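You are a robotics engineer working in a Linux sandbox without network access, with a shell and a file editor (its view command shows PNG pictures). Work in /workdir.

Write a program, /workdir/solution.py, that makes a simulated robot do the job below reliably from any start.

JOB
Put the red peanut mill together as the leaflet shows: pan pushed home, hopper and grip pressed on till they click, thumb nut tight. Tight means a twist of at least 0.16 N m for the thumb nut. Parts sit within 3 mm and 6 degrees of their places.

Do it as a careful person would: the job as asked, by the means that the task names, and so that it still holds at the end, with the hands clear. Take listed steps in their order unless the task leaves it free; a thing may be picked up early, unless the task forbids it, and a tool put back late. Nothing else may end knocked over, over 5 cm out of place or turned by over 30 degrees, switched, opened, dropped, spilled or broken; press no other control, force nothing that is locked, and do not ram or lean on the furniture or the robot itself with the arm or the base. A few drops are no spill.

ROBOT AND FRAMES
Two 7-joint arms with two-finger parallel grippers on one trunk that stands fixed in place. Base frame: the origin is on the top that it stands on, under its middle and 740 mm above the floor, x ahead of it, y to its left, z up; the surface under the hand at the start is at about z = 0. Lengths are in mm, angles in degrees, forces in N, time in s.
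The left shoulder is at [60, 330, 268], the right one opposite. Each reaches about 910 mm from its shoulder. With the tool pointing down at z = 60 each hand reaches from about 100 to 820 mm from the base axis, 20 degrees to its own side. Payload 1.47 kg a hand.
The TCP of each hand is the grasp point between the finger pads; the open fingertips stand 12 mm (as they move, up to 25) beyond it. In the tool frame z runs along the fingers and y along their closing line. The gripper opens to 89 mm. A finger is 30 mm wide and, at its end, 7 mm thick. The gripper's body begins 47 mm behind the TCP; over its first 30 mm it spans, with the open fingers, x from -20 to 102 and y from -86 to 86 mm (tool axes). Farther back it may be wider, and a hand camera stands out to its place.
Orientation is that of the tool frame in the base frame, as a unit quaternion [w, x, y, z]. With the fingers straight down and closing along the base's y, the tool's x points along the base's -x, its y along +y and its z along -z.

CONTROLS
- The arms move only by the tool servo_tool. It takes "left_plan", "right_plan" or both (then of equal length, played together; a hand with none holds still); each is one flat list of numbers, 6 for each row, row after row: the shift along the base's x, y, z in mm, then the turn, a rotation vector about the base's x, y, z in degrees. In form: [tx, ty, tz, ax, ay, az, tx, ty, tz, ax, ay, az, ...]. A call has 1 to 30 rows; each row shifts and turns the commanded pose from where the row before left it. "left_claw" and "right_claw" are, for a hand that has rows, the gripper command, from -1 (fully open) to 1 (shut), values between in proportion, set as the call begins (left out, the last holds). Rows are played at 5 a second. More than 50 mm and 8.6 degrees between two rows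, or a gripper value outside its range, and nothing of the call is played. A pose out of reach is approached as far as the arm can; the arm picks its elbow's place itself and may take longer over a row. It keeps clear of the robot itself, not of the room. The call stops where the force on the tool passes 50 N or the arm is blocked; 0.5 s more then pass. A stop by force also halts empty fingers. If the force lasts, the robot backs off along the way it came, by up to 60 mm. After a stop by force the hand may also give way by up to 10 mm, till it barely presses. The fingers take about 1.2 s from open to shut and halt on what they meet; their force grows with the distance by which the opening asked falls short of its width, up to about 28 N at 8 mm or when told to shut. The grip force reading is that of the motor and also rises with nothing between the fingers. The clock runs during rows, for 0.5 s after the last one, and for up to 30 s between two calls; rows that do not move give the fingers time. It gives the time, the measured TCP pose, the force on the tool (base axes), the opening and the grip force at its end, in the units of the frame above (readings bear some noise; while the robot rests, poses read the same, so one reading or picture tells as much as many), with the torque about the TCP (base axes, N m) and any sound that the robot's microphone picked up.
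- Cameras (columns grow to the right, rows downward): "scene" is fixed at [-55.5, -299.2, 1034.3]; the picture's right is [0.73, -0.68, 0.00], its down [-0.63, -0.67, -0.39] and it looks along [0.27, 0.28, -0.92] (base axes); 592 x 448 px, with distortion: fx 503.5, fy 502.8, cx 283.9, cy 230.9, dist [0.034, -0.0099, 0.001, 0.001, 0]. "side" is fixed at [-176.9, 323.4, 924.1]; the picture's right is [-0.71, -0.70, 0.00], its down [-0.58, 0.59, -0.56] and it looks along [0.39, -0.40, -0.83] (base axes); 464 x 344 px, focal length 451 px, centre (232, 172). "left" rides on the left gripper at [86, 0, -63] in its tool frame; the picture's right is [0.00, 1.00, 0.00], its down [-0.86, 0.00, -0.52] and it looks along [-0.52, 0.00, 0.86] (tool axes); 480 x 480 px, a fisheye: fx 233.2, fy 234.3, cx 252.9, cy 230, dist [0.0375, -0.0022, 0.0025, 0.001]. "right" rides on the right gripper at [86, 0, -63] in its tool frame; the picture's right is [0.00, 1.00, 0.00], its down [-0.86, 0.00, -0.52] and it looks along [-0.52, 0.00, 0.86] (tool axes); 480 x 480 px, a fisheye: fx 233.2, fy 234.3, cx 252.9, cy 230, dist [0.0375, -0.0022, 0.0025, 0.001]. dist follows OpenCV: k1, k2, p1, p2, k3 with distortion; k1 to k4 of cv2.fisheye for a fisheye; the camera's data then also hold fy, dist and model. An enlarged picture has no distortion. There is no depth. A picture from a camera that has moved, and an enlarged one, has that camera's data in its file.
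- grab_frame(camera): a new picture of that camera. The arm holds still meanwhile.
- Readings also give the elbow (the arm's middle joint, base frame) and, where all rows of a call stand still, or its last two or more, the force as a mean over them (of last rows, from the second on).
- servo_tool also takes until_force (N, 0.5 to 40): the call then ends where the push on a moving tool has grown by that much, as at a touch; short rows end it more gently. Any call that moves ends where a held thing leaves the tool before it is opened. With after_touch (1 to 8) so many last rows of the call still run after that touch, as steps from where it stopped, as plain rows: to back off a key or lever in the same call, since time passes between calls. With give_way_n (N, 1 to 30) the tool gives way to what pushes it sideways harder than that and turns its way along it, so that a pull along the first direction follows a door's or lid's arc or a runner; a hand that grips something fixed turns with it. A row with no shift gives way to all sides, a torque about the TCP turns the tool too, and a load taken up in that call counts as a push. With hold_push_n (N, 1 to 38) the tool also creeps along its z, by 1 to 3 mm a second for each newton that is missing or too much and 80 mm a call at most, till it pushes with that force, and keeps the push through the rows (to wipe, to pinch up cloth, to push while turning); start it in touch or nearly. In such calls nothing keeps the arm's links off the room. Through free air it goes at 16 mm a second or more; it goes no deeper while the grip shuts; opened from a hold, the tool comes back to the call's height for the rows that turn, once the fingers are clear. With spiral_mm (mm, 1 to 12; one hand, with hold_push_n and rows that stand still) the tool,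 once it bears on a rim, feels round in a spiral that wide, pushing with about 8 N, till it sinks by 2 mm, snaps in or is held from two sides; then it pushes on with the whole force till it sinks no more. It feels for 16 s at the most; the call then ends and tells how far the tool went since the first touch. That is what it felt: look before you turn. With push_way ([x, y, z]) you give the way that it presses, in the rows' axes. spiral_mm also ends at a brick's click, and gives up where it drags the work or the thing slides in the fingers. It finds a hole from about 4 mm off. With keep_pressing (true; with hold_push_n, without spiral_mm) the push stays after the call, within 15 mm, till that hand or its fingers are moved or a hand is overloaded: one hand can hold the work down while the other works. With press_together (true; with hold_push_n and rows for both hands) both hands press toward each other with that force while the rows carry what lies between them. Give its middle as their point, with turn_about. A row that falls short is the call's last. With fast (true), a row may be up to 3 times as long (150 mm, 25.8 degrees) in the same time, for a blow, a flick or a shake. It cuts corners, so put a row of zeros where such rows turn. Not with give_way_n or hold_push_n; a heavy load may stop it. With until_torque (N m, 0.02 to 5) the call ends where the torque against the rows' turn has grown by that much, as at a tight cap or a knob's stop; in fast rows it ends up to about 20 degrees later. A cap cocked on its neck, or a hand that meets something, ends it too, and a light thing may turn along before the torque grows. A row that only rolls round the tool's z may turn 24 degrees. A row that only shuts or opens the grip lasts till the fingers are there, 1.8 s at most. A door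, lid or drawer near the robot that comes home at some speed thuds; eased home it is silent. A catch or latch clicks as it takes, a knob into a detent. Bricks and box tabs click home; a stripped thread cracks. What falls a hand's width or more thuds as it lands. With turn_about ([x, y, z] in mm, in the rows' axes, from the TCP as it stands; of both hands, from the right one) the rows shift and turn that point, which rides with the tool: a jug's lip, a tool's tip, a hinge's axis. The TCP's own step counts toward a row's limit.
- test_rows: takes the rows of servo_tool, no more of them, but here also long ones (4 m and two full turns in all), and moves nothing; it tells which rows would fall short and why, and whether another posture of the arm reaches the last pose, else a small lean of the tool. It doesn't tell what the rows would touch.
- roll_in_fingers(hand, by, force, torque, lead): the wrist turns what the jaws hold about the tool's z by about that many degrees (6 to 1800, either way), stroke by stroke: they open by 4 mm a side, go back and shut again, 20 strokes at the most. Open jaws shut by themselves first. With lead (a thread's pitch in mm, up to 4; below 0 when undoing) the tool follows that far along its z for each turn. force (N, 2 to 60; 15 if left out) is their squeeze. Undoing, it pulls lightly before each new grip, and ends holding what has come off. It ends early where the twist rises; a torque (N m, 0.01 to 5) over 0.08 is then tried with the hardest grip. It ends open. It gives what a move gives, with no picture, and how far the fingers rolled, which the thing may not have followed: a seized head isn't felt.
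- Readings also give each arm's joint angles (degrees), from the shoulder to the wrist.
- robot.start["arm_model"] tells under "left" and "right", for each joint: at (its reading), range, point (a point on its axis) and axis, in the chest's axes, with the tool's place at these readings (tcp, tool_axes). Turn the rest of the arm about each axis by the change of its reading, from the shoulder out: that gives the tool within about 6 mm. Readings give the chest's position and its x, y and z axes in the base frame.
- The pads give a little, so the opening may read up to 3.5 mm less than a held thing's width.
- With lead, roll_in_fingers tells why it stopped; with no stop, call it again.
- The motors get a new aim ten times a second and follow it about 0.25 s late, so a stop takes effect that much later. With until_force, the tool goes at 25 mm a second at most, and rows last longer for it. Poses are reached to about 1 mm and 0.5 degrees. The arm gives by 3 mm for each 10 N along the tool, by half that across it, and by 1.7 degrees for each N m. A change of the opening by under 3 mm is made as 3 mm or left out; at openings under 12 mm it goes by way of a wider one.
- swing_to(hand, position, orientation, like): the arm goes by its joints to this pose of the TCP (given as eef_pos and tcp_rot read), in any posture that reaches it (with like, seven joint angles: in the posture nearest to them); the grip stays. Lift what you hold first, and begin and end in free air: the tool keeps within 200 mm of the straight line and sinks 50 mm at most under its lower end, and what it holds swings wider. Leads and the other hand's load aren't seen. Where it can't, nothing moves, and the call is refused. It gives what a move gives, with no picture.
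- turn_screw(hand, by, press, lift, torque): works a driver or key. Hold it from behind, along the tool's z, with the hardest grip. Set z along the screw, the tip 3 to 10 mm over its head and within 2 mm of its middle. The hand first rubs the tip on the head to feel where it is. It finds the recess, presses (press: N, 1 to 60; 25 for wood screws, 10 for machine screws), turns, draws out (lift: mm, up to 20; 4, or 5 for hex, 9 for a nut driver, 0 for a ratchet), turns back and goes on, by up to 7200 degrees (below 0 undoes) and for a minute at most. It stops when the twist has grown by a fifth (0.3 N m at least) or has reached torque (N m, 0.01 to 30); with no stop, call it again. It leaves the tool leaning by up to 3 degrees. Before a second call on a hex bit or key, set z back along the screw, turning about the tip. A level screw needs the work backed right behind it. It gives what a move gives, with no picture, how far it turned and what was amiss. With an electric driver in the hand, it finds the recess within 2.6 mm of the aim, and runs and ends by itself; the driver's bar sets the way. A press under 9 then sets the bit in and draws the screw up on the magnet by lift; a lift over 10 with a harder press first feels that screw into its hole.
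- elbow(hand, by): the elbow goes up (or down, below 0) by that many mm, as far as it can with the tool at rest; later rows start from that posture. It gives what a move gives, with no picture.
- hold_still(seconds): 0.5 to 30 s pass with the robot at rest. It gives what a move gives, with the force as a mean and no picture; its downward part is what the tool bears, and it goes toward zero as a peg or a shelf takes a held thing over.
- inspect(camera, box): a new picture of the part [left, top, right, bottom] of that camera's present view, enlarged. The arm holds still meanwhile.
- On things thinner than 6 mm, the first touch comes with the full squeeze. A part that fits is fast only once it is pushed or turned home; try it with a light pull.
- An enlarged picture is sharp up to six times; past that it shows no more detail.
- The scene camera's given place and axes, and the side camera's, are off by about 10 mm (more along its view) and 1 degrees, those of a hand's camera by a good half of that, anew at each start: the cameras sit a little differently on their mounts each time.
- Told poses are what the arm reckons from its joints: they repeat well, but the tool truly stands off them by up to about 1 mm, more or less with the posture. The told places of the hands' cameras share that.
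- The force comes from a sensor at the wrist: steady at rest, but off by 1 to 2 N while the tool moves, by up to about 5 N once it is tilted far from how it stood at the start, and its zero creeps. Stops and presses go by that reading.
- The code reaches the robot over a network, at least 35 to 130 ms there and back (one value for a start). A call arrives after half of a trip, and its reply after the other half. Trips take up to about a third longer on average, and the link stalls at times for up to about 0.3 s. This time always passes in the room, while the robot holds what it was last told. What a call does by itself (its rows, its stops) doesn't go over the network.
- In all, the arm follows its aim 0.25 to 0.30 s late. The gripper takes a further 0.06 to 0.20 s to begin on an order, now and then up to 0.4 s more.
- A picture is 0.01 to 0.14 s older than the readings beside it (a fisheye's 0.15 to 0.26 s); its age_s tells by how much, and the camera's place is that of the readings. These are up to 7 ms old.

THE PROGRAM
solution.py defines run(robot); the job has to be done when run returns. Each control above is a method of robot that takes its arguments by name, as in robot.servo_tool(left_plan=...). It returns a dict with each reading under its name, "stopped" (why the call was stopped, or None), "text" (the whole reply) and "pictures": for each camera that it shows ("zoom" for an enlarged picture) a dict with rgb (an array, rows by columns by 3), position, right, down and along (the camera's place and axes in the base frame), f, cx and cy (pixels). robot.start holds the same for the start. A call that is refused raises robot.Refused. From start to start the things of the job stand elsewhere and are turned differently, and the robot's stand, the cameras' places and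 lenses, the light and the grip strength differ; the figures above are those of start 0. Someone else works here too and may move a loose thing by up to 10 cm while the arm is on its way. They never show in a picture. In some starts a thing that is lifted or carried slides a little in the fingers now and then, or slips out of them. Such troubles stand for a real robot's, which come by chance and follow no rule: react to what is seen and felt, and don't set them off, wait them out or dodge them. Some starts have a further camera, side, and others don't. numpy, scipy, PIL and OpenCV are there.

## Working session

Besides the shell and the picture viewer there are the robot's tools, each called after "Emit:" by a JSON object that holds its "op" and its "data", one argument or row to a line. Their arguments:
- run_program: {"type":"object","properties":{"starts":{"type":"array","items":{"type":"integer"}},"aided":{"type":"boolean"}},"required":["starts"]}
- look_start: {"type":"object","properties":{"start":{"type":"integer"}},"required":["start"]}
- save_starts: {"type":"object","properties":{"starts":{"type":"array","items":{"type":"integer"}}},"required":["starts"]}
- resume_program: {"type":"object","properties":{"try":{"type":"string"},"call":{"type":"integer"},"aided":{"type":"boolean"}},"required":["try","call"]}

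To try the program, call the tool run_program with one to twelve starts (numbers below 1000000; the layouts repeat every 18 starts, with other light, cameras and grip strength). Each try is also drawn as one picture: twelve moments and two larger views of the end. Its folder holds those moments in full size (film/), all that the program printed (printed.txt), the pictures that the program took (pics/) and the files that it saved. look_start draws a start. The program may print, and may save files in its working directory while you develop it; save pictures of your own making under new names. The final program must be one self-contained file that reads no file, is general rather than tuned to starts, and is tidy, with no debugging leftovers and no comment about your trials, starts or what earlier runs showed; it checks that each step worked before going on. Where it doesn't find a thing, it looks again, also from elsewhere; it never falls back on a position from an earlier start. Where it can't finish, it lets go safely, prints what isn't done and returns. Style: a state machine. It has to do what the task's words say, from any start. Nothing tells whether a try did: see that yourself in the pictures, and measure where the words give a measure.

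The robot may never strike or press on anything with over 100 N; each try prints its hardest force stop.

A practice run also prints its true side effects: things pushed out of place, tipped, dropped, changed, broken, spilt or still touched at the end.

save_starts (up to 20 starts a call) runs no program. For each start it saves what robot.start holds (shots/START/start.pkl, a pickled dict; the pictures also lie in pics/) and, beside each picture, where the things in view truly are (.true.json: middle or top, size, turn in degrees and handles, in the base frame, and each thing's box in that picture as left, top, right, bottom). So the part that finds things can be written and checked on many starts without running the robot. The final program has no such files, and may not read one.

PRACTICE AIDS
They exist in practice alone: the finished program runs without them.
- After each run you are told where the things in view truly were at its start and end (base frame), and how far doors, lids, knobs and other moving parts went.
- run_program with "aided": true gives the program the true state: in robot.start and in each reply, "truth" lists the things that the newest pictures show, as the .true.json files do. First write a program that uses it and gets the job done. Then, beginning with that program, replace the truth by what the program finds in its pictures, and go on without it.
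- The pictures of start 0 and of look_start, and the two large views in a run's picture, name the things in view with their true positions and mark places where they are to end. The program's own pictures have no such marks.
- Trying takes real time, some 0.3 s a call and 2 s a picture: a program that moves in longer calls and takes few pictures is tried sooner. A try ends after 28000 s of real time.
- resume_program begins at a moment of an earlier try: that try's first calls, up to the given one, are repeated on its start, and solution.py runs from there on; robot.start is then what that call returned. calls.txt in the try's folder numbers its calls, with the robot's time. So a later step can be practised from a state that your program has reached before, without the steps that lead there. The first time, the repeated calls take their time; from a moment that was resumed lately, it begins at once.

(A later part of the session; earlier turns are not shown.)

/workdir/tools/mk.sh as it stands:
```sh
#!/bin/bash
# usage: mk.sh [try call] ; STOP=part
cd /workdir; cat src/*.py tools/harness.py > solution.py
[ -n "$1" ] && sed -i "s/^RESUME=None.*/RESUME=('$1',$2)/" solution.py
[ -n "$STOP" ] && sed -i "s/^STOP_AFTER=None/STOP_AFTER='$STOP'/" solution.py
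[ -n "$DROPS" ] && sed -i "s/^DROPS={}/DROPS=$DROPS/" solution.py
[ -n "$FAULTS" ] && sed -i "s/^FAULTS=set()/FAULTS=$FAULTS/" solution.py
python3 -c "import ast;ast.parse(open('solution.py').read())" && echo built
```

```bash
cd /workdir && tools/mk.sh && cat tools/harness.py | head -120 && grep -n "^DROPS\|^FAULTS\|^RESUME\|^STOP_AFTER" solution.py
```

```text
built

# ======== dev harness ========
import pickle,time,sys,os,glob
RESUME=None   # (try, call)
STOP_AFTER=None
np.set_printoptions(precision=1,suppress=True,linewidth=200)
_T0=time.time(); LOG=[]
def log(*a): LOG.append(' '.join(map(str,a))); open('log.txt','a').write(LOG[-1]+'\n')
_TRUTH={}; _TN={'peanut mill':'mill','catch pan':'pan','ring burr':'burr','auger':'auger','hopper cover':'cover','crank':'crank','hopper':'hopper','thumb nut':'nut','crank grip':'grip'}
class Dev:
    def __init__(s,robot): s.r=robot; s.Refused=robot.Refused; s.start=robot.start; s.n=0; s.t=0
    def __getattr__(s,name):
        def f(**k):
            try: r=getattr(s.r,name)(**k)
            except s.Refused as e: log('   REFUSED',name,str(e)[:30],k.get('hand'),np.round(k.get('like',0)).astype(int).tolist(),'from',[np.round(_DEV[0].rig.joints(h)).astype(int).tolist() for h in HANDS]); raise
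            s.n+=1; s.t=r.get('time',s.t)
            tr=r.get('truth')
            for t in (tr.get('things',[]) if isinstance(tr,dict) else tr or []):
                if t['name'] in _TN: _TRUTH[_TN[t['name']]]=(t['centre'],'tilt',t['tilt'],'yaw',t['yaw'],'at',s.n)
            extra=[l for l in r['text'].split('\n') if not l.startswith(('left','right','chest','time','truth','head pan','stops so far'))]
            extra+=[l[6:] for l in r['text'].split('\n') if 'out of reach' in l or 'fall short' in l]; extra=[e for e in extra if 'every row is in reach' not in e]
            h=k.get('hand') or ('left' if 'left_plan' in k else 'right')
            if name=='servo_tool' and (extra or k.get(h+'_claw')==1):
                log('   >',s.n,h[0],[e.replace('the force on the tool changed by as much as was asked','touch').split(';')[0][:110] for e in extra] or '','p',r[h+'_eef_pos'],'F',r[h+'_force'],'w',r[h+'_width'])
            elif extra and name not in('grab_frame','inspect'): log('   >',s.n,name,[e[:110] for e in extra])
            if name=='swing_to':
                d=np.abs(np.array(r[k['hand']+'_joint angles'])-k['like']).max()
                if d>12: log('   POSTURE OFF',s.n,np.round(k['like']),r[k['hand']+'_joint angles'])
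            return r
        return f
_NAMES={id(b):n for n,b in BODIES.items()}; _NAMES[id(SQUARE)]='square'
_DEV=[None]; _CNT=Counter()
def overlay(tag,fit):
    pieces,views,others,guess=fit.args; ims=[]
    for v in views:
        s=420/v.rgb.shape[1]; im=cv2.resize((255*(v.rgb[:,:,::-1]/255.)**0.8).astype(np.uint8),None,fx=s,fy=s,interpolation=cv2.INTER_AREA)
        sets=[(pieces,fit.pose,others,(0,255,0))]
        if _DEV[0].world.mill is not None and tag not in('examine','confirm'): sets.append((_DEV[0].world.assembly(_DEV[0].part),_DEV[0].world.mill,[(pieces[0][0],fit.pose)],(255,255,0)))
        for p,T,o,col in sets:
            rows=visible_edges(p,T,v,o,350)
            if len(rows):
                for a,b in (v.project(rows[:,:3])+.5)*s-.5: cv2.circle(im,(int(a*16),int(b*16)),10,col,-1,cv2.LINE_AA,4)
        ims.append(cv2.resize(im,(420,420)))
    n=f"{_DEV[0].rig.robot.n:04d}_{_NAMES[id(pieces[0][0])]}_{tag}"
    if ims: cv2.imwrite(n+'.jpg',np.hstack(ims))
    pickle.dump(dict(views=[(cv2.imencode('.png',v.rgb)[1],v.camera,v.focal,v.middle,[a for b,a in v.screens]) for v in views],pose=fit.pose,guess=guess,others=[(_NAMES[id(b)],a) for b,a in others if id(b) in _NAMES]),open(n+'.pkl','wb'))
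_FITS=[]
_init=Fit.__init__
def _fit(self,pieces,guess,views,spread,others=(),*a,**k):
    _init(self,pieces,guess,views,spread,others,*a,**k); self.args=(pieces,views,list(others),guess); _FITS.append(self); del _FITS[:-40]
Fit.__init__=_fit
def _d(a,b,frame=None):
    R=np.eye(3) if frame is None else frame[:3,:3].T
    return f"{R@(a[:3,3]-b[:3,3])} {R@rotvec(a@inv(b))}"
def wrapm(cls,name,after):
    f=getattr(cls,name)
    def g(self,*a,**k):
        _FITS.clear(); r=None
        try: r=f(self,*a,**k); return r
        finally: after(self,r,*a,**k)
    g.__name__=name; setattr(cls,name,g)
def _best(body):
    fs=[f for f in _FITS if f.args[0][0][0] is body and f.args[1]]
    return max([f for f in fs if f.args[1][0] is fs[-1].args[1][0]],key=lambda f:f.evidence) if fs else None
def _anchors(): return ' '.join(f"[{f.score:.2f}/{f.points} {(apply(f.pose@inv(f.args[3]),f.pivot)-f.pivot)}]" for f in _FITS if f.args[0][0][0] is BODIES['mill'])
def _report(tag,body,self):
    f=_best(body)
    if f: log(f"   {tag} {self.rig.robot.n} {_NAMES[id(body)]} {np.round(f.scores,2).tolist()} w{f.weakest:.2f} n{f.points}",_d(f.pose,self.seat() if tag=='verify' else f.args[3],self.world.mill) if tag!='examine' else f"{apply(f.pose,body.centre)} tilt {angle(f.pose[:3,2],EZ):.0f} yaw {heading(f.pose[:3,0]):.0f}",_anchors()); overlay(tag,f)
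wrapm(Scout,'examine',lambda s,r,n,*g:(_report('examine',BODIES[n],s),_TRUTH and log('      ->',r,'truth',_TRUTH.get(n))))
wrapm(Worker,'confirm',lambda s,r,h,n,p:_report('confirm',BODIES[n],s))
wrapm(Worker,'measure',lambda s,r,*a:_report('measure',BODIES[s.part],s))
wrapm(Job,'fit_in_mill',lambda s,r,*a:_report('verify',BODIES[s.part],s))
wrapm(Job,'gauge',lambda s,r:(_report('gauge',SQUARE,s),log('   square',round(s.world.square,1))))
def _begun(s,o,*a,**k):
    if o:
        d=o.detail
        if isinstance(d,Grasp):
            G=d.pose; z=G[:3,2]; yaw=heading(np.cross(G[:3,1],EZ)); d=f"w{d.width:.0f} yaw {yaw:.0f} lean {np.degrees(np.arctan2(z@turn(EZ,yaw)[:3,0],-z[2])):.0f} at {G[:3,3]}"
        elif isinstance(d,np.ndarray): d=f"to {(inv(s.world.mill)@d[2])[:3,3]} tilt {angle(d[2][:3,2],EZ):.0f}"
        log(f"   begin {o.hand} cost {o.cost:.1f} {d} q {o.posture.round().astype(int).tolist()}")
wrapm(Worker,'begin',_begun)
_ease=Worker.ease
def _e(self,hand,goals,way,limit):
    start=goals[-1] if limit<3.5 or limit==8 else goals[min(1,len(goals)-1)]
    rig=self.rig; mv=rig.move; rec=[]; f0=rig.force(hand); R=self.world.mill[:3,:3].T
    m0=np.array(rig.now[hand+'_wrist_torque'])
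    def move(*a,**k):
        r=mv(*a,**k)
        d=rig.tool(hand)[:3,3]-start[:3,3]; F=rig.force(hand)-f0
        rec.append(f"{d@way:.1f}:{np.linalg.norm(np.cross(d,way)):.1f}"+(f"/F{-F@way:.0f},{np.linalg.norm(np.cross(F,way)):.0f}" if np.linalg.norm(F)>1.5 else '')); return r
    rig.move=move
    try: return _ease(self,hand,goals,way,limit)
    finally: del rig.move; log('   ease',rig.robot.n,' '.join(rec))
Worker.ease=_e
_sd=Worker.slide_down
def _s(self,hand,zero):
    rig=self.rig; mv=rig.move; rec=[]; R=self.world.mill[:3,:3].T
    if 'tilt' in FAULTS:
        a=np.random.default_rng().uniform(0,6.28); ax=np.array([np.cos(a),np.sin(a),0]); log('  ## TILT',R@ax*2.5)
        for _ in range(1): mv(hand,turn(ax,2.5,self.held(hand)[:3,3]+4*EZ)@rig.tool(hand))
    def move(*a,**k):
        r=mv(*a,**k); H=inv(self.seat())@self.held(hand); F=R@(rig.wrench(hand)-zero)[0]; t=np.array([-H[1,2],H[0,2]])*57.3
        rec.append(f"{H[2,3]:.0f}"+(f"/F{F[2]:.0f},{np.hypot(*F[:2]):.0f}({t[0]:.1f},{t[1]:.1f})" if np.linalg.norm(F)>1.5 or r else '')+'!'*r); return r
    rig.move=move
    try: return _sd(self,hand,zero)
    finally: del rig.move; log('   slide',rig.robot.n,' '.join(rec))
Worker.slide_down=_s
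_sm=solve_mount
def solve_mount(s,*a):
    r=_sm(s,*a); log('   mount',len(s),[round(float(f.score),2) for _,f in s],'miss',round(r[2],2)); return r
def _anch(s,r,views,point,name,place):
    fs=[f for f in _FITS if f.args[0][0][0] is BODIES['crank']]
    if fs and name!='crank': f=fs[-1]; log(f"   crank {np.round(f.scores,2).tolist()} n{f.points}",_d(f.pose,s.world.mill@SEATS['crank'],s.world.mill))
_an=Worker.anchor
def _a2(s,*a):
    try: return _an(s,*a)
    finally: _anch(s,None,*a)
Worker.anchor=_a2
wrapm(Job,'follow_mill',lambda s,r:log('   mill',s.world.mill[:3,3],round(heading(s.world.mill[:3,0]),1),[round(float(f.score),2) for f in _FITS[-3:]]))
DROPS={}
2550:RESUME=None   # (try, call)
2551:STOP_AFTER=None
2666:DROPS={}
2710:FAULTS=set()
```

Emit:
{"op": "run_program", "data": {
  "starts": [110,111,112,113,114,115,116,117,118]
}}

```text
start 110: the program ran to its end; ended at 1132 s after 733 calls; force stops 0; side effects: none; picture: runs/053_start110/film.png
truly, at the start (base frame, mm): peanut mill middle [285.0, 25.0, 90.0], turned -90.0 degrees; catch pan middle [205.0, 154.0, 26.0], turned 101.0 degrees; ring burr middle [301.0, -101.0, 20.0], turned -91.0 degrees; auger middle [392.0, -259.0, 54.0], turned 172.0 degrees; hopper cover middle [404.0, 283.0, 17.0], turned -101.0 degrees; crank middle [382.0, -208.0, 21.0], turned 0.0 degrees; hopper middle [254.0, 306.0, 36.0], turned -43.0 degrees; thumb nut middle [481.0, -86.0, 12.0], turned 55.0 degrees; crank grip middle [284.0, -336.0, 14.0], turned -63.0 degrees; mill leaflet middle [615.0, 66.0, 133.0], turned -91.0 degrees; mill board middle [335.0, 25.0, 12.0], turned -90.0 degrees
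truly, at the end (base frame, mm): peanut mill middle [285.0, 25.0, 90.0], turned -90.0 degrees; catch pan middle [288.0, 25.0, 36.0], turned -90.0 degrees; ring burr middle [306.0, 25.0, 82.0], turned -90.0 degrees; auger middle [305.0, 25.0, 116.0], turned 179.0 degrees; hopper cover middle [306.0, 25.0, 140.0], turned -161.0 degrees; crank middle [305.0, -11.0, 163.0], turned -91.0 degrees; hopper middle [305.0, 25.0, 110.0], turned -72.0 degrees; thumb nut middle [305.0, 25.0, 169.0], turned 131.0 degrees; crank grip middle [305.0, -51.0, 177.0], turned -15.0 degrees
burr, pick: the burr isn't where it was
The mill is assembled.

start 111: the program ran to its end; ended at 1222 s after 727 calls; force stops 0; side effects: none; picture: runs/053_start111/film.png
truly, at the start (base frame, mm): peanut mill middle [351.0, 74.0, 90.0], turned 78.0 degrees; catch pan middle [160.0, 228.0, 18.0], turned 65.0 degrees; ring burr middle [311.0, -279.0, 20.0], turned 62.0 degrees; auger middle [383.0, -307.0, 54.0], turned 171.0 degrees; hopper cover middle [419.0, 215.0, 17.0], turned -170.0 degrees; crank middle [437.0, -129.0, 21.0], turned 65.0 degrees; hopper middle [307.0, 254.0, 36.0], turned 0.0 degrees; thumb nut middle [384.0, 364.0, 8.0], turned -1.0 degrees; crank grip middle [122.0, -156.0, 14.0], turned -179.0 degrees; mill leaflet middle [603.0, 41.0, 133.0], turned -88.0 degrees; mill board middle [337.0, -3.0, 12.0], turned -90.0 degrees
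truly, at the end (base frame, mm): peanut mill middle [351.0, 74.0, 90.0], turned 78.0 degrees; catch pan middle [348.0, 74.0, 36.0], turned 78.0 degrees; ring burr middle [331.0, 78.0, 82.0], turned 78.0 degrees; auger middle [332.0, 78.0, 116.0], turned 167.0 degrees; hopper cover middle [332.0, 78.0, 140.0], turned 163.0 degrees; crank middle [339.0, 113.0, 163.0], turned 77.0 degrees; hopper middle [331.0, 78.0, 110.0], turned -11.0 degrees; thumb nut middle [331.0, 78.0, 169.0], turned 116.0 degrees; crank grip middle [348.0, 152.0, 177.0], turned -84.0 degrees
pan, insert: it met something on its way to the mill
burr, carry: the burr has left the right hand
The mill is assembled.

start 112: the program ran to its end; ended at 1563 s after 898 calls; force stops 0; side effects: none; picture: runs/053_start112/film.png
truly, at the start (base frame, mm): peanut mill middle [278.0, 34.0, 90.0], turned -94.0 degrees; catch pan middle [351.0, 189.0, 26.0], turned 64.0 degrees; ring burr middle [169.0, 193.0, 12.0], turned 135.0 degrees; auger middle [430.0, -213.0, 54.0], turned -13.0 degrees; hopper cover middle [385.0, 289.0, 17.0], turned -92.0 degrees; crank middle [233.0, -65.0, 21.0], turned 7.0 degrees; hopper middle [262.0, 307.0, 36.0], turned 17.0 degrees; thumb nut middle [451.0, 274.0, 16.0], turned -56.0 degrees; crank grip middle [221.0, -188.0, 22.0], turned 112.0 degrees; mill leaflet middle [605.0, -7.0, 133.0], turned -91.0 degrees; mill board middle [328.0, 31.0, 12.0], turned -94.0 degrees
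truly, at the end (base frame, mm): peanut mill middle [278.0, 34.0, 90.0], turned -94.0 degrees; catch pan middle [281.0, 34.0, 36.0], turned -94.0 degrees; ring burr middle [298.0, 32.0, 82.0], turned -94.0 degrees; auger middle [298.0, 33.0, 116.0], turned -6.0 degrees; hopper cover middle [298.0, 33.0, 140.0], turned -127.0 degrees; crank middle [295.0, -3.0, 163.0], turned -96.0 degrees; hopper middle [298.0, 33.0, 110.0], turned 1.0 degrees; thumb nut middle [298.0, 33.0, 169.0], turned 90.0 degrees; crank grip middle [290.0, -43.0, 177.0], turned 46.0 degrees; mill board middle [328.0, 30.0, 12.0], turned -94.0 degrees
pan, pick: the pan isn't in the right hand
burr, pick: the burr isn't in the left hand
hopper, pick: the hopper isn't where it was
crank, carry: the crank has left the left hand
crank, pick: the crank isn't in the left hand
The mill is assembled.

start 113: the program ran to its end; ended at 1065 s after 657 calls; force stops 0; side effects: none; picture: runs/053_start113/film.png
truly, at the start (base frame, mm): peanut mill middle [290.0, -34.0, 90.0], turned -90.0 degrees; catch pan middle [278.0, 94.0, 26.0], turned -5.0 degrees; ring burr middle [185.0, -161.0, 17.0], turned -105.0 degrees; auger middle [209.0, -246.0, 54.0], turned 98.0 degrees; hopper cover middle [145.0, 120.0, 9.0], turned -49.0 degrees; crank middle [370.0, -189.0, 26.0], turned 47.0 degrees; hopper middle [420.0, 89.0, 36.0], turned -115.0 degrees; thumb nut middle [477.0, -188.0, 16.0], turned 6.0 degrees; crank grip middle [270.0, -276.0, 22.0], turned 11.0 degrees; mill leaflet middle [609.0, -13.0, 133.0], turned -91.0 degrees; mill board middle [340.0, -34.0, 12.0], turned -90.0 degrees
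truly, at the end (base frame, mm): peanut mill middle [290.0, -34.0, 90.0], turned -90.0 degrees; catch pan middle [293.0, -34.0, 36.0], turned -90.0 degrees; ring burr middle [310.0, -34.0, 82.0], turned -90.0 degrees; auger middle [310.0, -34.0, 116.0], turned 90.0 degrees; hopper cover middle [310.0, -34.0, 140.0], turned -77.0 degrees; crank middle [311.0, -70.0, 163.0], turned -90.0 degrees; hopper middle [310.0, -34.0, 110.0], turned -145.0 degrees; thumb nut middle [310.0, -34.0, 169.0], turned -156.0 degrees; crank grip middle [310.0, -110.0, 177.0], turned 1.0 degrees
The mill is assembled.

start 114: the program ran to its end; ended at 1399 s after 879 calls; force stops 0; side effects: none; picture: runs/053_start114/film.png
truly, at the start (base frame, mm): peanut mill middle [296.0, -110.0, 90.0], turned -83.0 degrees; catch pan middle [383.0, 115.0, 26.0], turned -84.0 degrees; ring burr middle [150.0, -204.0, 16.0], turned -44.0 degrees; auger middle [436.0, -381.0, 54.0], turned -121.0 degrees; hopper cover middle [375.0, 282.0, 9.0], turned 7.0 degrees; crank middle [339.0, -268.0, 28.0], turned -56.0 degrees; hopper middle [213.0, 20.0, 36.0], turned 173.0 degrees; thumb nut middle [171.0, 102.0, 16.0], turned -33.0 degrees; crank grip middle [200.0, -308.0, 22.0], turned -113.0 degrees; mill leaflet middle [613.0, -51.0, 133.0], turned -91.0 degrees; mill board middle [311.0, -95.0, 12.0], turned -89.0 degrees
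truly, at the end (base frame, mm): peanut mill middle [297.0, -110.0, 90.0], turned -83.0 degrees; catch pan middle [299.0, -110.0, 36.0], turned -83.0 degrees; ring burr middle [317.0, -107.0, 82.0], turned -83.0 degrees; auger middle [317.0, -107.0, 116.0], turned -83.0 degrees; hopper cover middle [316.0, -107.0, 140.0], turned 13.0 degrees; crank middle [321.0, -143.0, 163.0], turned -84.0 degrees; hopper middle [317.0, -107.0, 110.0], turned 150.0 degrees; thumb nut middle [317.0, -107.0, 169.0], turned 92.0 degrees; crank grip middle [325.0, -183.0, 177.0], turned 12.0 degrees
pan, insert: it met something on its way to the mill
auger, pick: the auger isn't in the right hand
auger, carry: the auger has left the right hand
crank, pick: the crank isn't where it was
The mill is assembled.

start 115: the program ran to its end; ended at 1086 s after 688 calls; force stops 0; side effects: none; picture: runs/053_start115/film.png
truly, at the start (base frame, mm): peanut mill middle [272.0, -71.0, 90.0], turned -88.0 degrees; catch pan middle [144.0, 52.0, 22.0], turned -119.0 degrees; ring burr middle [187.0, -195.0, 20.0], turned -129.0 degrees; auger middle [341.0, -455.0, 46.0], turned -80.0 degrees; hopper cover middle [365.0, 67.0, 17.0], turned 42.0 degrees; crank middle [348.0, -245.0, 26.0], turned -91.0 degrees; hopper middle [345.0, 236.0, 36.0], turned -122.0 degrees; thumb nut middle [440.0, 198.0, 16.0], turned -52.0 degrees; crank grip middle [248.0, -397.0, 16.0], turned -141.0 degrees; mill board middle [322.0, -69.0, 12.0], turned -88.0 degrees; mill leaflet middle [597.0, -2.0, 133.0], turned -89.0 degrees
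truly, at the end (base frame, mm): peanut mill middle [273.0, -71.0, 90.0], turned -88.0 degrees; catch pan middle [275.0, -71.0, 36.0], turned -88.0 degrees; ring burr middle [293.0, -70.0, 82.0], turned -88.0 degrees; auger middle [293.0, -70.0, 116.0], turned 1.0 degrees; hopper cover middle [293.0, -70.0, 140.0], turned 29.0 degrees; crank middle [293.0, -106.0, 163.0], turned -89.0 degrees; hopper middle [293.0, -70.0, 110.0], turned -165.0 degrees; thumb nut middle [293.0, -70.0, 169.0], turned 142.0 degrees; crank grip middle [294.0, -146.0, 177.0], turned 121.0 degrees
The mill is assembled.

start 116: the program ran to its end; ended at 1693 s after 1044 calls; force stops 0; side effects: none; picture: runs/053_start116/film.png
truly, at the start (base frame, mm): peanut mill middle [346.0, 60.0, 90.0], turned 165.0 degrees; catch pan middle [201.0, 132.0, 25.0], turned -15.0 degrees; ring burr middle [192.0, -102.0, 18.0], turned 63.0 degrees; auger middle [447.0, -147.0, 54.0], turned 94.0 degrees; hopper cover middle [440.0, 271.0, 17.0], turned -156.0 degrees; crank middle [397.0, -83.0, 29.0], turned 165.0 degrees; hopper middle [357.0, 368.0, 36.0], turned 60.0 degrees; thumb nut middle [205.0, 353.0, 12.0], turned -101.0 degrees; crank grip middle [414.0, -228.0, 16.0], turned -143.0 degrees; mill board middle [347.0, 98.0, 12.0], turned -91.0 degrees; mill leaflet middle [611.0, 66.0, 133.0], turned -91.0 degrees
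truly, at the end (base frame, mm): peanut mill middle [346.0, 59.0, 90.0], turned 165.0 degrees; catch pan middle [345.0, 57.0, 36.0], turned 165.0 degrees; ring burr middle [341.0, 40.0, 82.0], turned -16.0 degrees; auger middle [341.0, 40.0, 116.0], turned 164.0 degrees; hopper cover middle [341.0, 40.0, 140.0], turned 161.0 degrees; crank middle [306.0, 50.0, 163.0], turned 164.0 degrees; hopper middle [341.0, 40.0, 110.0], turned 41.0 degrees; thumb nut middle [341.0, 40.0, 169.0], turned 170.0 degrees; crank grip middle [268.0, 60.0, 177.0], turned 46.0 degrees
burr, pick: the burr isn't where it was
burr, carry: the burr has left the left hand
burr, pick: the burr isn't in the right hand
burr, pick: the burr isn't in the right hand
hopper, carry: it has shifted in the fingers
cover, carry: the cover has left the left hand
grip, carry: the grip has left the right hand
The mill is assembled.

start 117: the program ran to its end; ended at 1187 s after 741 calls; force stops 0; side effects: none; picture: runs/053_start117/film.png
truly, at the start (base frame, mm): peanut mill middle [338.0, 59.0, 90.0], turned -5.0 degrees; catch pan middle [155.0, 188.0, 24.0], turned 49.0 degrees; ring burr middle [214.0, 59.0, 20.0], turned -94.0 degrees; auger middle [285.0, -336.0, 15.0], turned 171.0 degrees; hopper cover middle [402.0, 339.0, 17.0], turned -155.0 degrees; crank middle [274.0, 215.0, 21.0], turned 110.0 degrees; hopper middle [359.0, 219.0, 36.0], turned -78.0 degrees; thumb nut middle [252.0, 431.0, 8.0], turned 37.0 degrees; crank grip middle [279.0, -150.0, 22.0], turned 156.0 degrees; mill leaflet middle [600.0, 64.0, 133.0], turned -91.0 degrees; mill board middle [310.0, 48.0, 12.0], turned -94.0 degrees
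truly, at the end (base frame, mm): peanut mill middle [338.0, 59.0, 90.0], turned -5.0 degrees; catch pan middle [338.0, 62.0, 36.0], turned -5.0 degrees; ring burr middle [339.0, 79.0, 82.0], turned -5.0 degrees; auger middle [339.0, 79.0, 116.0], turned 85.0 degrees; hopper cover middle [339.0, 79.0, 140.0], turned 161.0 degrees; crank middle [375.0, 76.0, 163.0], turned -5.0 degrees; hopper middle [339.0, 79.0, 110.0], turned -83.0 degrees; thumb nut middle [339.0, 79.0, 169.0], turned -171.0 degrees; crank grip middle [415.0, 73.0, 177.0], turned 173.0 degrees
burr, pick: the burr isn't in the left hand
The mill is assembled.

start 118: the program ran to its end; ended at 1342 s after 823 calls; force stops 0; side effects: none; picture: runs/053_start118/film.png
truly, at the start (base frame, mm): peanut mill middle [243.0, 15.0, 90.0], turned -92.0 degrees; catch pan middle [301.0, 130.0, 26.0], turned 92.0 degrees; ring burr middle [375.0, -305.0, 19.0], turned 145.0 degrees; auger middle [180.0, -355.0, 15.0], turned 171.0 degrees; hopper cover middle [361.0, 328.0, 15.0], turned -46.0 degrees; crank middle [244.0, -139.0, 21.0], turned 155.0 degrees; hopper middle [290.0, 237.0, 36.0], turned 80.0 degrees; thumb nut middle [394.0, 155.0, 16.0], turned 35.0 degrees; crank grip middle [388.0, -143.0, 22.0], turned -99.0 degrees; mill leaflet middle [560.0, -25.0, 133.0], turned -90.0 degrees; mill board middle [292.0, 13.0, 12.0], turned -92.0 degrees
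truly, at the end (base frame, mm): peanut mill middle [243.0, 15.0, 90.0], turned -92.0 degrees; catch pan middle [245.0, 14.0, 36.0], turned -92.0 degrees; ring burr middle [263.0, 14.0, 82.0], turned 88.0 degrees; auger middle [262.0, 14.0, 116.0], turned 87.0 degrees; hopper cover middle [263.0, 14.0, 140.0], turned -50.0 degrees; crank middle [261.0, -22.0, 163.0], turned -93.0 degrees; hopper middle [263.0, 14.0, 110.0], turned 48.0 degrees; thumb nut middle [263.0, 14.0, 169.0], turned -156.0 degrees; crank grip middle [259.0, -62.0, 177.0], turned -50.0 degrees; mill leaflet middle [560.0, -25.0, 133.0], turned -90.0 degrees
auger, pick: the right hand didn't get a good hold of the auger
auger, pick: the right hand didn't get a good hold of the auger
auger, pick: the right hand didn't get a good hold of the auger
The mill is assembled.
```

```bash
cd /workdir && for s in 111 114; do echo == $s; grep -n -m1 -B28 -A22 "met something" runs/053_start$s/log.txt | cut -c1-260; done
```

```text
== 111
1-0 None survey (sim 0, real 0)
2-   mount 4 [0.63, 0.59, 0.57, 0.57] miss 0.32
3-   mount 4 [0.58, 0.54, 0.56, 0.56] miss 0.37
4-   examine 63 pan [0.59, 0.58] w0.57 n941 [160.5 229.2  17.1] tilt 1 yaw 65 
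5-   examine 69 hopper [0.68, 0.68] w0.65 n594 [307.4 254.7  36.3] tilt 0 yaw -0 
6-   examine 75 cover [0.69, 0.66] w0.64 n674 [419.4 214.8  18.2] tilt 0 yaw -0 
7-   examine 82 crank [0.61, 0.66] w0.54 n711 [ 436.8 -128.8   21.9] tilt 1 yaw 65 
8-   examine 88 burr [0.66, 0.69] w0.66 n921 [ 310.8 -278.7   20.7] tilt 0 yaw -118 
9-   examine 94 auger [0.58, 0.46] w0.41 n215 [ 382.7 -307.2   53.5] tilt 0 yaw -0 
10-   examine 100 nut [0.64, 0.74] w0.64 n341 [384.8 364.7   9.4] tilt 1 yaw -0 
11-   examine 106 grip [0.61, 0.49] w0.44 n396 [ 121.9 -155.8   14.4] tilt 84 yaw 64 
12-106 pan pick (sim 182, real 247)
13-   begin right cost 3.3 w52 yaw 90 lean 0 at [-0.   7.  35.1] q [81, 20, -5, 102, 2, 57, 100]
14-   confirm 113 pan [0.59] w0.55 n501 [-0.9  0.8  0.7] [ 0.1  0.3 -0. ] 
15-   confirm 116 pan [0.56] w0.47 n484 [-0.5 -0.5  0.8] [-0.1  0.1  0.1] 
16-   > 118 r  p [174.1, 220.9, 36.6] F [0.6, -0.2, 0.2] w 52.0
17-120 pan carry (sim 214, real 288)
18-   begin right cost 1.3 to [  0.  -79.   11.5] tilt 0 q [52, 14, -8, 100, 2, 66, 56]
19-   measure 141 pan [0.58, 0.41] w0.48 n783 [-0.6  0.2 -0.2] [-0.   0.4 -0.2] [0.45/220 [-0.2  0.2 -0.2]] [0.56/451 [-0.5  0.1 -0.5]]
20-141 pan insert (sim 235, real 321)
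21:  PRINT pan, insert: it met something on its way to the mill
22-!! TROUBLE
23-143 pan recover (sim 244, real 334)
24-144 pan carry (sim 251, real 344)
25-   begin right cost 1.2 to [  0.  -79.   11.5] tilt 0 q [52, 14, -8, 100, 2, 66, 56]
26-   measure 150 pan [0.56, 0.39] w0.44 n760 [ 0.2 -0.9 -0.5] [-3.3  0.1  0. ] [0.44/219 [-0.2 -0.4 -0.3]] [0.56/450 [-0.3  0.  -0.5]]
27-150 pan insert (sim 255, real 353)
28-   measure 155 pan [0.55, 0.56] w0.47 n724 [-0.9 -0.3 -1.5] [-0.1 -0.2 -0.2] [0.55/101 [-0.3  1.   1. ]] [0.61/418 [0.7 0.9 0.2]]
29-   measure 159 pan [0.54, 0.61] w0.49 n723 [0.2 0.3 0.2] [-0.  -0.   0.1] [0.54/112 [-0.2  0.8  0.7]] [0.61/419 [0.7 0.9 0.2]]
30-   ease 172 -40.0:0.5 -37.8:0.2 -35.6:0.3 -33.0:0.4 -32.5:0.5 -30.4:0.7 -28.2:0.3 -15.1:0.3 -6.5:0.3 -4.2:0.6 -2.2:0.9 -0.2:0.2
31-174 pan verify (sim 290, real 402)
32-   verify 177 pan [0.7, 0.54] w0.50 n619 [  0.  -39.2   0.2] [-0.  0.  0.] [0.61/461 [0.2 0.4 0.1]] [0.59/430 [0.7 1.  0.2]]
33-177 pan press (sim 291, real 405)
34-   > 178 l  p [495.6, 218.1, 207.2] F [0.0, -0.9, -1.0] w 0.0
35-   begin left cost 0.4 (0, 0) q [37, 19, -6, 98, 7, 78, -73]
36-   ease 191 -1.6:0.4 -1.2:0.7/F3,1 -1.0:1.1/F5,1
37-193 pan verify (sim 326, real 445)
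38-   verify 195 pan [0.45] w0.41 n224 [-0.6 -0.7  0.1] [-0.2  0.  -0.3] [0.55/525 [0.3 0.8 0.1]]
39-195 burr pick (sim 327, real 448)
40-   begin right cost 4.3 w51 yaw 30 lean 45 at [-4.5 -2.6 40.1] q [49, -17, -7, 148, -34, 84, -34]
41-   confirm 199 burr [0.68] w0.64 n449 [ 1.2 -0.1 -0.3] [-0.2 -0.1 -0.2] 
42-   confirm 202 burr [0.63] w0.59 n395 [-0.1  0.   0.1] [-0.  -0.1  0.4] 
43-   > 204 r  p [310.6, -271.5, 48.2] F [0.2, -1.1, 0.5] w 50.4
== 114
1-0 None survey (sim 0, real 0)
2-   mount 4 [0.63, 0.57, 0.57, 0.53] miss 0.25
3-   mount 4 [0.58, 0.54, 0.55, 0.55] miss 0.46
4-   examine 62 pan [0.64, 0.66] w0.60 n1028 [382.6 115.6  25.6] tilt 0 yaw -84 
5-   POSTURE OFF 63 [ 65.  -1.  -7. 124.   6.  77.  16.] [51.3, -1.6, 7.2, 124.2, 6.6, 76.5, 15.7]
6-   examine 68 hopper [0.72, 0.69] w0.67 n593 [213.8  19.2  36.4] tilt 0 yaw 0 
7-   examine 74 cover [0.74, 0.77] w0.71 n673 [375.5 282.    9.7] tilt 0 yaw 0 
8-   examine 80 crank [0.62, 0.55] w0.53 n720 [ 339.3 -268.3   28.6] tilt 12 yaw -56 
9-   examine 86 burr [0.57, 0.55] w0.51 n944 [ 150.3 -203.7   17. ] tilt 10 yaw -44 
10-   examine 92 auger [0.49, 0.37] w0.38 n214 [ 436.  -381.5   53. ] tilt 0 yaw -0 
11-   examine 98 nut [0.77, 0.69] w0.70 n341 [171.7 101.5  16.5] tilt 1 yaw 0 
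12-   examine 104 grip [0.59, 0.59] w0.53 n444 [ 200.3 -308.1   22.8] tilt 84 yaw 33 
13-104 pan pick (sim 176, real 262)
14-   begin left cost 2.1 w14 yaw 90 lean 0 at [ -0.  -24.   35.6] q [47, -19, -8, 145, -3, 53, -133]
15-   confirm 109 pan [0.68] w0.62 n498 [0.6 0.3 0.4] [-0.   0.  -0.2] 
16-   confirm 112 pan [0.58] w0.55 n340 [0.2 0.2 0.1] [ 0.1 -0.2  0. ] 
17-   > 114 l  p [336.2, 110.4, 43.8] F [0.0, -0.2, 0.2] w 14.0
18-116 pan carry (sim 201, real 292)
19-   begin left cost 0.8 to [  0.  -59.   11.5] tilt 0 q [77, 0, -1, 117, 0, 63, -97]
20-   measure 136 pan [0.45, 0.52] w0.44 n603 [-0.1 -0.1  0.4] [ 0.1  0.4 -0. ] [0.63/221 [ 0.3 -0.3  0.1]] [0.52/505 [ 0.1  0.9 -0.1]]
21-136 pan insert (sim 219, real 322)
22:  PRINT pan, insert: it met something on its way to the mill
23-!! TROUBLE
24-138 pan recover (sim 228, real 335)
25-139 pan carry (sim 236, real 345)
26-   POSTURE OFF 140 [ 77.  -0.  -1. 117.   0.  62. -97.] [62.0, -0.1, 14.0, 117.2, 0.3, 62.8, -97.1]
27-   begin left cost 1.5 to [  0.  -99.   11.5] tilt 0 q [77, 0, -1, 117, 0, 62, -97]
28-   measure 145 pan [0.37, 0.51] w0.41 n609 [-0.5 -1.  -1.6] [-3.4  0.1 -0.3] [0.64/210 [ 0.2 -0.4 -0. ]] [0.53/505 [-0.   0.7 -0.1]]
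29-145 pan insert (sim 239, real 352)
30-   measure 150 pan [0.45, 0.61] w0.49 n530 [-0.4  0.4 -1.3] [ 0.3 -0.1  0.1] [0.59/56 [-0.  -0.9  1.2]] [0.60/424 [-0.5  0.7 -0.2]]
31-   measure 154 pan [0.44, 0.61] w0.49 n534 [-0.  -0.2  0. ] [ 0.   0.1 -0. ] [0.62/55 [ 0.2 -0.8  1.2]] [0.60/423 [-0.5  0.7 -0. ]]
32-   ease 167 -22.1:0.8 -20.0:0.4 -17.6:0.5 -16.4:0.2 -14.0:0.9 -11.8:1.0 -9.6:0.9 -8.1:0.8 -5.4:1.0 -4.1:0.6 -2.5:0.2 0.5:0.4
33-169 pan verify (sim 272, real 394)
34-   verify 172 pan [0.66, 0.63] w0.57 n748 [  0.6 -58.4   0.2] [-0.1  0.2  0.2] [0.57/347 [ 0.4 -0.1  0.1]] [0.60/295 [-0.4  0.7  0.2]]
35-172 pan press (sim 273, real 397)
36-   > 173 l  p [194.5, -122.6, 228.0] F [-0.1, -0.2, -0.1] w 0.0
37-   begin left cost 0.7 (0, 0) q [81, 2, -4, 121, 0, 56, -7]
38-   ease 184 -0.7:0.8 -0.5:0.6 -0.4:0.7/F3,1 -0.2:0.7/F7,2
39-186 pan verify (sim 304, real 430)
40-   verify 188 pan [0.43] w0.31 n223 [ 0.3 -0.3 -0.2] [ 0.2 -0.2  0.2] [0.50/536 [ 0.5 -1.   0.3]]
41-188 burr pick (sim 305, real 432)
42-   begin right cost 3.7 w51 yaw -45 lean 45 at [-3.6  3.6 40.1] q [83, -18, -3, 149, -16, 93, -1]
43-   confirm 195 burr [0.61] w0.55 n477 [-0.9 -0.4 -0.5] [ 0.2 -0.1  0.1] 
44-   confirm 198 burr [0.62] w0.57 n406 [-0.1  0.2  0. ] [ 0.  -0.1 -0.2] 
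```

```bash
cd /workdir && grep -n -B14 -A3 "good hold" runs/053_start118/log.txt | cut -c1-240 | head -90; sed -n 120,200p tools/harness.py
```

```text
44-   > 217 r  p [379.5, -309.7, 48.4] F [-0.5, 0.1, -0.1] w 50.8
45-219 burr carry (sim 365, real 508)
46-   begin right cost 0.8 to [ 0.  0. 62.] tilt 0 q [45, 11, -5, 107, 30, 97, 37]
47-   measure 243 burr [0.54, 0.47] w0.43 n749 [ 0.5  0.8 -0.8] [-0.1 -0.1 -0.3] [0.55/495 [0.1 0.7 0.1]] [0.53/702 [-0.1  0.  -0.3]]
48-243 burr insert (sim 388, real 547)
49-   measure 247 burr [0.59, 0.59] w0.55 n696 [ 0.2 -0.9  0. ] [-0.3 -0.1  1. ] [0.59/231 [-0.5  0.4  0.2]] [0.51/511 [-0.3 -0.3  0.4]]
50-   ease 257 -16.0:0.7 -14.4:0.5 -12.6:0.6 -9.8:0.3 -8.2:0.1 -5.9:0.4 -4.2:0.3 -2.1:0.3 -1.7:0.4/F4,1
51-259 burr verify (sim 415, real 584)
52-   verify 262 burr [0.67, 0.54] w0.56 n801 [0.3 0.4 0.4] [-0.1 -0.1 -0.2] [0.55/355 [ 0.3  0.4 -0. ]] [0.52/620 [ 0.2 -0.3  0.6]]
53-262 auger pick (sim 416, real 588)
54-   begin right cost 8.8 w19 yaw -30 lean 90 at [-18.8  10.9  76. ] q [-3, -23, -18, 149, -6, 83, -89]
55-   confirm 267 auger [0.47] w0.38 n208 [-0.8  1.   0.1] [-0.  -0.1  0. ] 
56-   confirm 270 auger [0.48] w0.43 n209 [-0.1  0.4  0.4] [0.  0.1 0. ] 
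57-   > 272 r  p [182.7, -387.8, 36.6] F [-0.5, -1.1, 5.7] w 14.8
58:  PRINT auger, pick: the right hand didn't get a good hold of the auger
59-!! TROUBLE
60-273 auger recover (sim 439, real 621)
61-275 auger seek (sim 446, real 626)
62-   examine 287 auger [0.43, 0.49] w0.36 n390 [ 179.1 -353.    16.7] tilt 91 yaw 89 
63-287 auger pick (sim 462, real 644)
64-   begin right cost 9.0 w19 yaw 150 lean -90 at [-18.8  10.9  76. ] q [-5, -23, -16, 149, -5, 83, 92]
65-   confirm 291 auger [0.56] w0.47 n168 [-0.   0.5  0.3] [0.  0.1 0.1] 
66-   confirm 294 auger [0.58] w0.48 n133 [-0.  -0.2  0.4] [ 0.1  0.2 -0.1] 
67-   > 296 r  p [181.4, -386.0, 36.9] F [-1.1, -1.4, 7.5] w 14.8
68:  PRINT auger, pick: the right hand didn't get a good hold of the auger
69-!! TROUBLE
70-297 auger recover (sim 482, real 664)
71-299 auger seek (sim 489, real 670)
72-   examine 311 auger [0.46, 0.49] w0.40 n391 [ 179.9 -351.    16.1] tilt 91 yaw 70 
73-311 auger pick (sim 506, real 689)
74-   > 313 test_rows ["hand would fall short: row 2 (row 2: the arm would meet the robot's body; short by 3.0 mm and 0.0 degrees; no "]
75-   > 319 test_rows ["hand would fall short: row 2 (row 2: the arm would meet the robot's body; short by 3.0 mm and 0.0 degrees; no "]
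76-   > 322 test_rows ["hand would fall short: row 2 (row 2: the arm would meet the robot's body; short by 3.0 mm and 0.0 degrees; no "]
77-   begin right cost 13.7 w19 yaw 150 lean -105 at [-20.8  12.   75. ] q [3, -22, -14, 149, -12, 85, 104]
78-   confirm 328 auger [0.51] w0.40 n176 [-0.7  0.9  0.4] [ 0.1  0.2 -0.2] 
79-   confirm 331 auger [0.57] w0.53 n150 [-0.   0.   0.6] [0.1 0.3 0. ] 
80-   > 333 r  p [181.1, -383.8, 38.8] F [-1.7, -1.7, 5.7] w 14.4
81:  PRINT auger, pick: the right hand didn't get a good hold of the auger
82-!! TROUBLE
83-334 auger recover (sim 548, real 726)
84-336 auger seek (sim 555, real 731)
DROPS={}
def _slip(job,phase):
    q=DROPS.get(job.part); hand=job.hand
    if not q or not job.load[hand] or q[0]!=phase and not(q[0] in('tumble','throw') and phase=='lift'): return False
    kind=q.pop(0); rig=job.rig; rng=np.random.default_rng(rig.robot.n)
    if kind=='tumble':
        T=rig.tool(hand); a=max((-1,1),key=lambda s:-(T@turn(EY,50*s))[2,2]+rng.normal()*.3)*rng.uniform(30,65)
        rig.move(hand,T@turn(EY,a))
    if kind=='throw':
        T=rig.tool(hand); rig.move(hand,shift(z=rng.uniform(50,90))@T); d=unit((job.world.mill[:3,3]-T[:3,3])*(1,1,0))
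        rig.step(hand,d*60,speed=150,**{hand+'_claw':1-2*min(88,job.load[hand].width+10)/FULL_OPENING})
    log('  ## DROP',kind,job.part,apply(job.held(hand),BODIES[job.part].centre),'tilt',round(angle(job.held(hand)[:3,2],EZ)))
    rig.jaws(hand,job.load[hand].width+10); rig.call('hold_still',seconds=1); rig.jaws(hand,0); return True
def _wrapdrop():
    pick,swing,measure,line_up=Job.pick,Rig.swing,Worker.measure,Job.line_up
    def p(self):
        r=pick(self)
        if _slip(self,'lift'): self.check_hold(self.hand)
        return r
    def sw(self,hand,q):
        r=swing(self,hand,q); job=_DEV[0]
        if job.load[hand] and _slip(job,'swing'): raise Trouble('dropped')
        return r
    def m(self,*a):
        if a[-1]: _slip(self,'entry')
        return measure(self,*a)
    def l(self,*a):
        _slip(self,'gate'); return line_up(self,*a)
    p.__name__='pick'; Job.pick,Rig.swing,Job.measure,Job.line_up=p,sw,m,l
_wrapdrop()
def _over(n): return (DROPS.get(n) or [0])[0]=='over'
_land=landings
def landings(name,grasps,width):
    global MOST_FALL
    if not _over(name): return _land(name,grasps,width)
    MOST_FALL=60; a,f,c=_land(name,turned_over(name)@grasps,width); MOST_FALL=9
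    return a@turned_over(name),f,c-f/2.2
_picks,_fittings,_again=Planner.picks,Planner.fittings,Job.find_again
Planner.picks=lambda s,n,*a:[] if _over(n) else _picks(s,n,*a)
Planner.fittings=lambda s,h,g:[] if _over(g.name) else _fittings(s,h,g)
def _ag(s,place):
    if _over(s.part): DROPS[s.part].pop(0); log('  ## OVER',s.part); s.repeats[s.part,'set_down']-=1
    return _again(s,place)
Job.find_again=_ag
FAULTS=set()
def _fault(k):
    if k in FAULTS: FAULTS.discard(k); log('  ## FAULT',k); return True
def _wrapfault():
    pick,carry,bring,gauge,done,swivel,screw,insert=Job.pick,Job.carry,Job.bring,Job.gauge,Job.done,Job.swivel,Job.screw_down,Job.insert
    ready=set()
    def p(s):
        if (DROPS.get(s.part) or [0])[0]=='nudge': DROPS[s.part].pop(0); return s.nudge
        return pick(s)
    def c(s):
        if s.part==ORDER[int(sum(s.rig.robot.start['left_eef_pos'])*10)%8] and _fault('mill_any') or _fault('mill_'+s.part): s.world.mill=s.world.mill@shift(25,-20)@turn(EZ,10)
        if 'practice' in FAULTS and not _over(s.part):
            o=s.planner.fittings(s.hand,s.load[s.hand])
            if o and o[0].cost<=6+3*s.repeats[s.part,'set_down']:
                log('  ## READY',s.part); s.repeats.clear(); s.setbacks.clear()
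                if not DROPS.get(s.part): ready.add(s.part)
                return s.set_down
        return carry(s)
    def g(s): return (s.carry if any(s.load.values()) else s.pick) if 'practice' in FAULTS else gauge(s)
    def d(s,n): return (n in ready or n not in DROPS) if 'practice' in FAULTS else done(s,n)
    def sw(s,hand):
        swivel(s,hand)
        if _fault('crank'):
            T=s.rig.tool(hand); s.ease(hand,[turn(EZ,a,s.world.mill[:3,3])@T for a in(4,8,12,16)],-EZ,8); s.exits[hand]=[shift(z=55)@s.rig.tool(hand)]
    def sc(s,hand):
        if not _fault('nut'): return screw(s,hand)
        s.rig.call('roll_in_fingers',hand=hand,by=500,lead=1.0,torque=0.25,force=20); s.rig.aims[hand]=s.rig.tool(hand); s.exits[hand]=[shift(z=55)@s.rig.tool(hand)]; return False
    def ins(s):
        if _fault('quit_'+s.part): return s.give_up
        return insert(s)
    review=Job.review
    def rv(s): return None if 'practice' in FAULTS else review(s)
    for n,f in dict(pick=p,carry=c,gauge=g,done=d,swivel=sw,screw_down=sc,insert=ins,review=rv).items(): f.__name__=n; setattr(Job,n,f)
_wrapfault()
_ch=Worker.check_hold; _CH=Counter()
def _c(s,hand):
    _ch(s,hand); n=s.load[hand].name; _CH[n]+=1
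```

```bash
cd /workdir && sed -n 138,148p runs/053_start111/calls.txt | cut -c1-400; echo; sed -n 133,142p runs/053_start114/calls.txt | cut -c1-400; ls runs/053_start111 | head -30; grep -c "met something" runs/04[3-9]*/log.txt | grep -v ":0"
```

```text
138 233.8 s swing_to
139 235.0 s hold_still
140 235.1 s inspect
141 235.2 s inspect
142 242.2 s servo_tool
143 243.9 s servo_tool
144 251.4 s servo_tool
145 252.6 s swing_to
146 252.7 s test_rows
147 253.8 s swing_to
148 254.9 s hold_still

133 218.3 s swing_to
134 219.4 s hold_still
135 219.4 s inspect
136 219.5 s inspect
137 226.5 s servo_tool
138 228.1 s servo_tool
139 235.7 s servo_tool
140 236.9 s swing_to
141 236.9 s test_rows
142 238.0 s swing_to
0063_pan_examine.jpg
0063_pan_examine.pkl
0069_hopper_examine.jpg
0069_hopper_examine.pkl
0075_cover_examine.jpg
0075_cover_examine.pkl
0082_crank_examine.jpg
0082_crank_examine.pkl
0088_burr_examine.jpg
0088_burr_examine.pkl
0094_auger_examine.jpg
0094_auger_examine.pkl
0100_nut_examine.jpg
0100_nut_examine.pkl
0106_grip_examine.jpg
0106_grip_examine.pkl
0113_pan_confirm.jpg
0113_pan_confirm.pkl
0116_pan_confirm.jpg
0116_pan_confirm.pkl
0141_pan_measure.jpg
0141_pan_measure.pkl
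0150_pan_measure.jpg
0150_pan_measure.pkl
0155_pan_measure.jpg
0155_pan_measure.pkl
0159_pan_measure.jpg
0159_pan_measure.pkl
0177_pan_verify.jpg
0177_pan_verify.pkl
```

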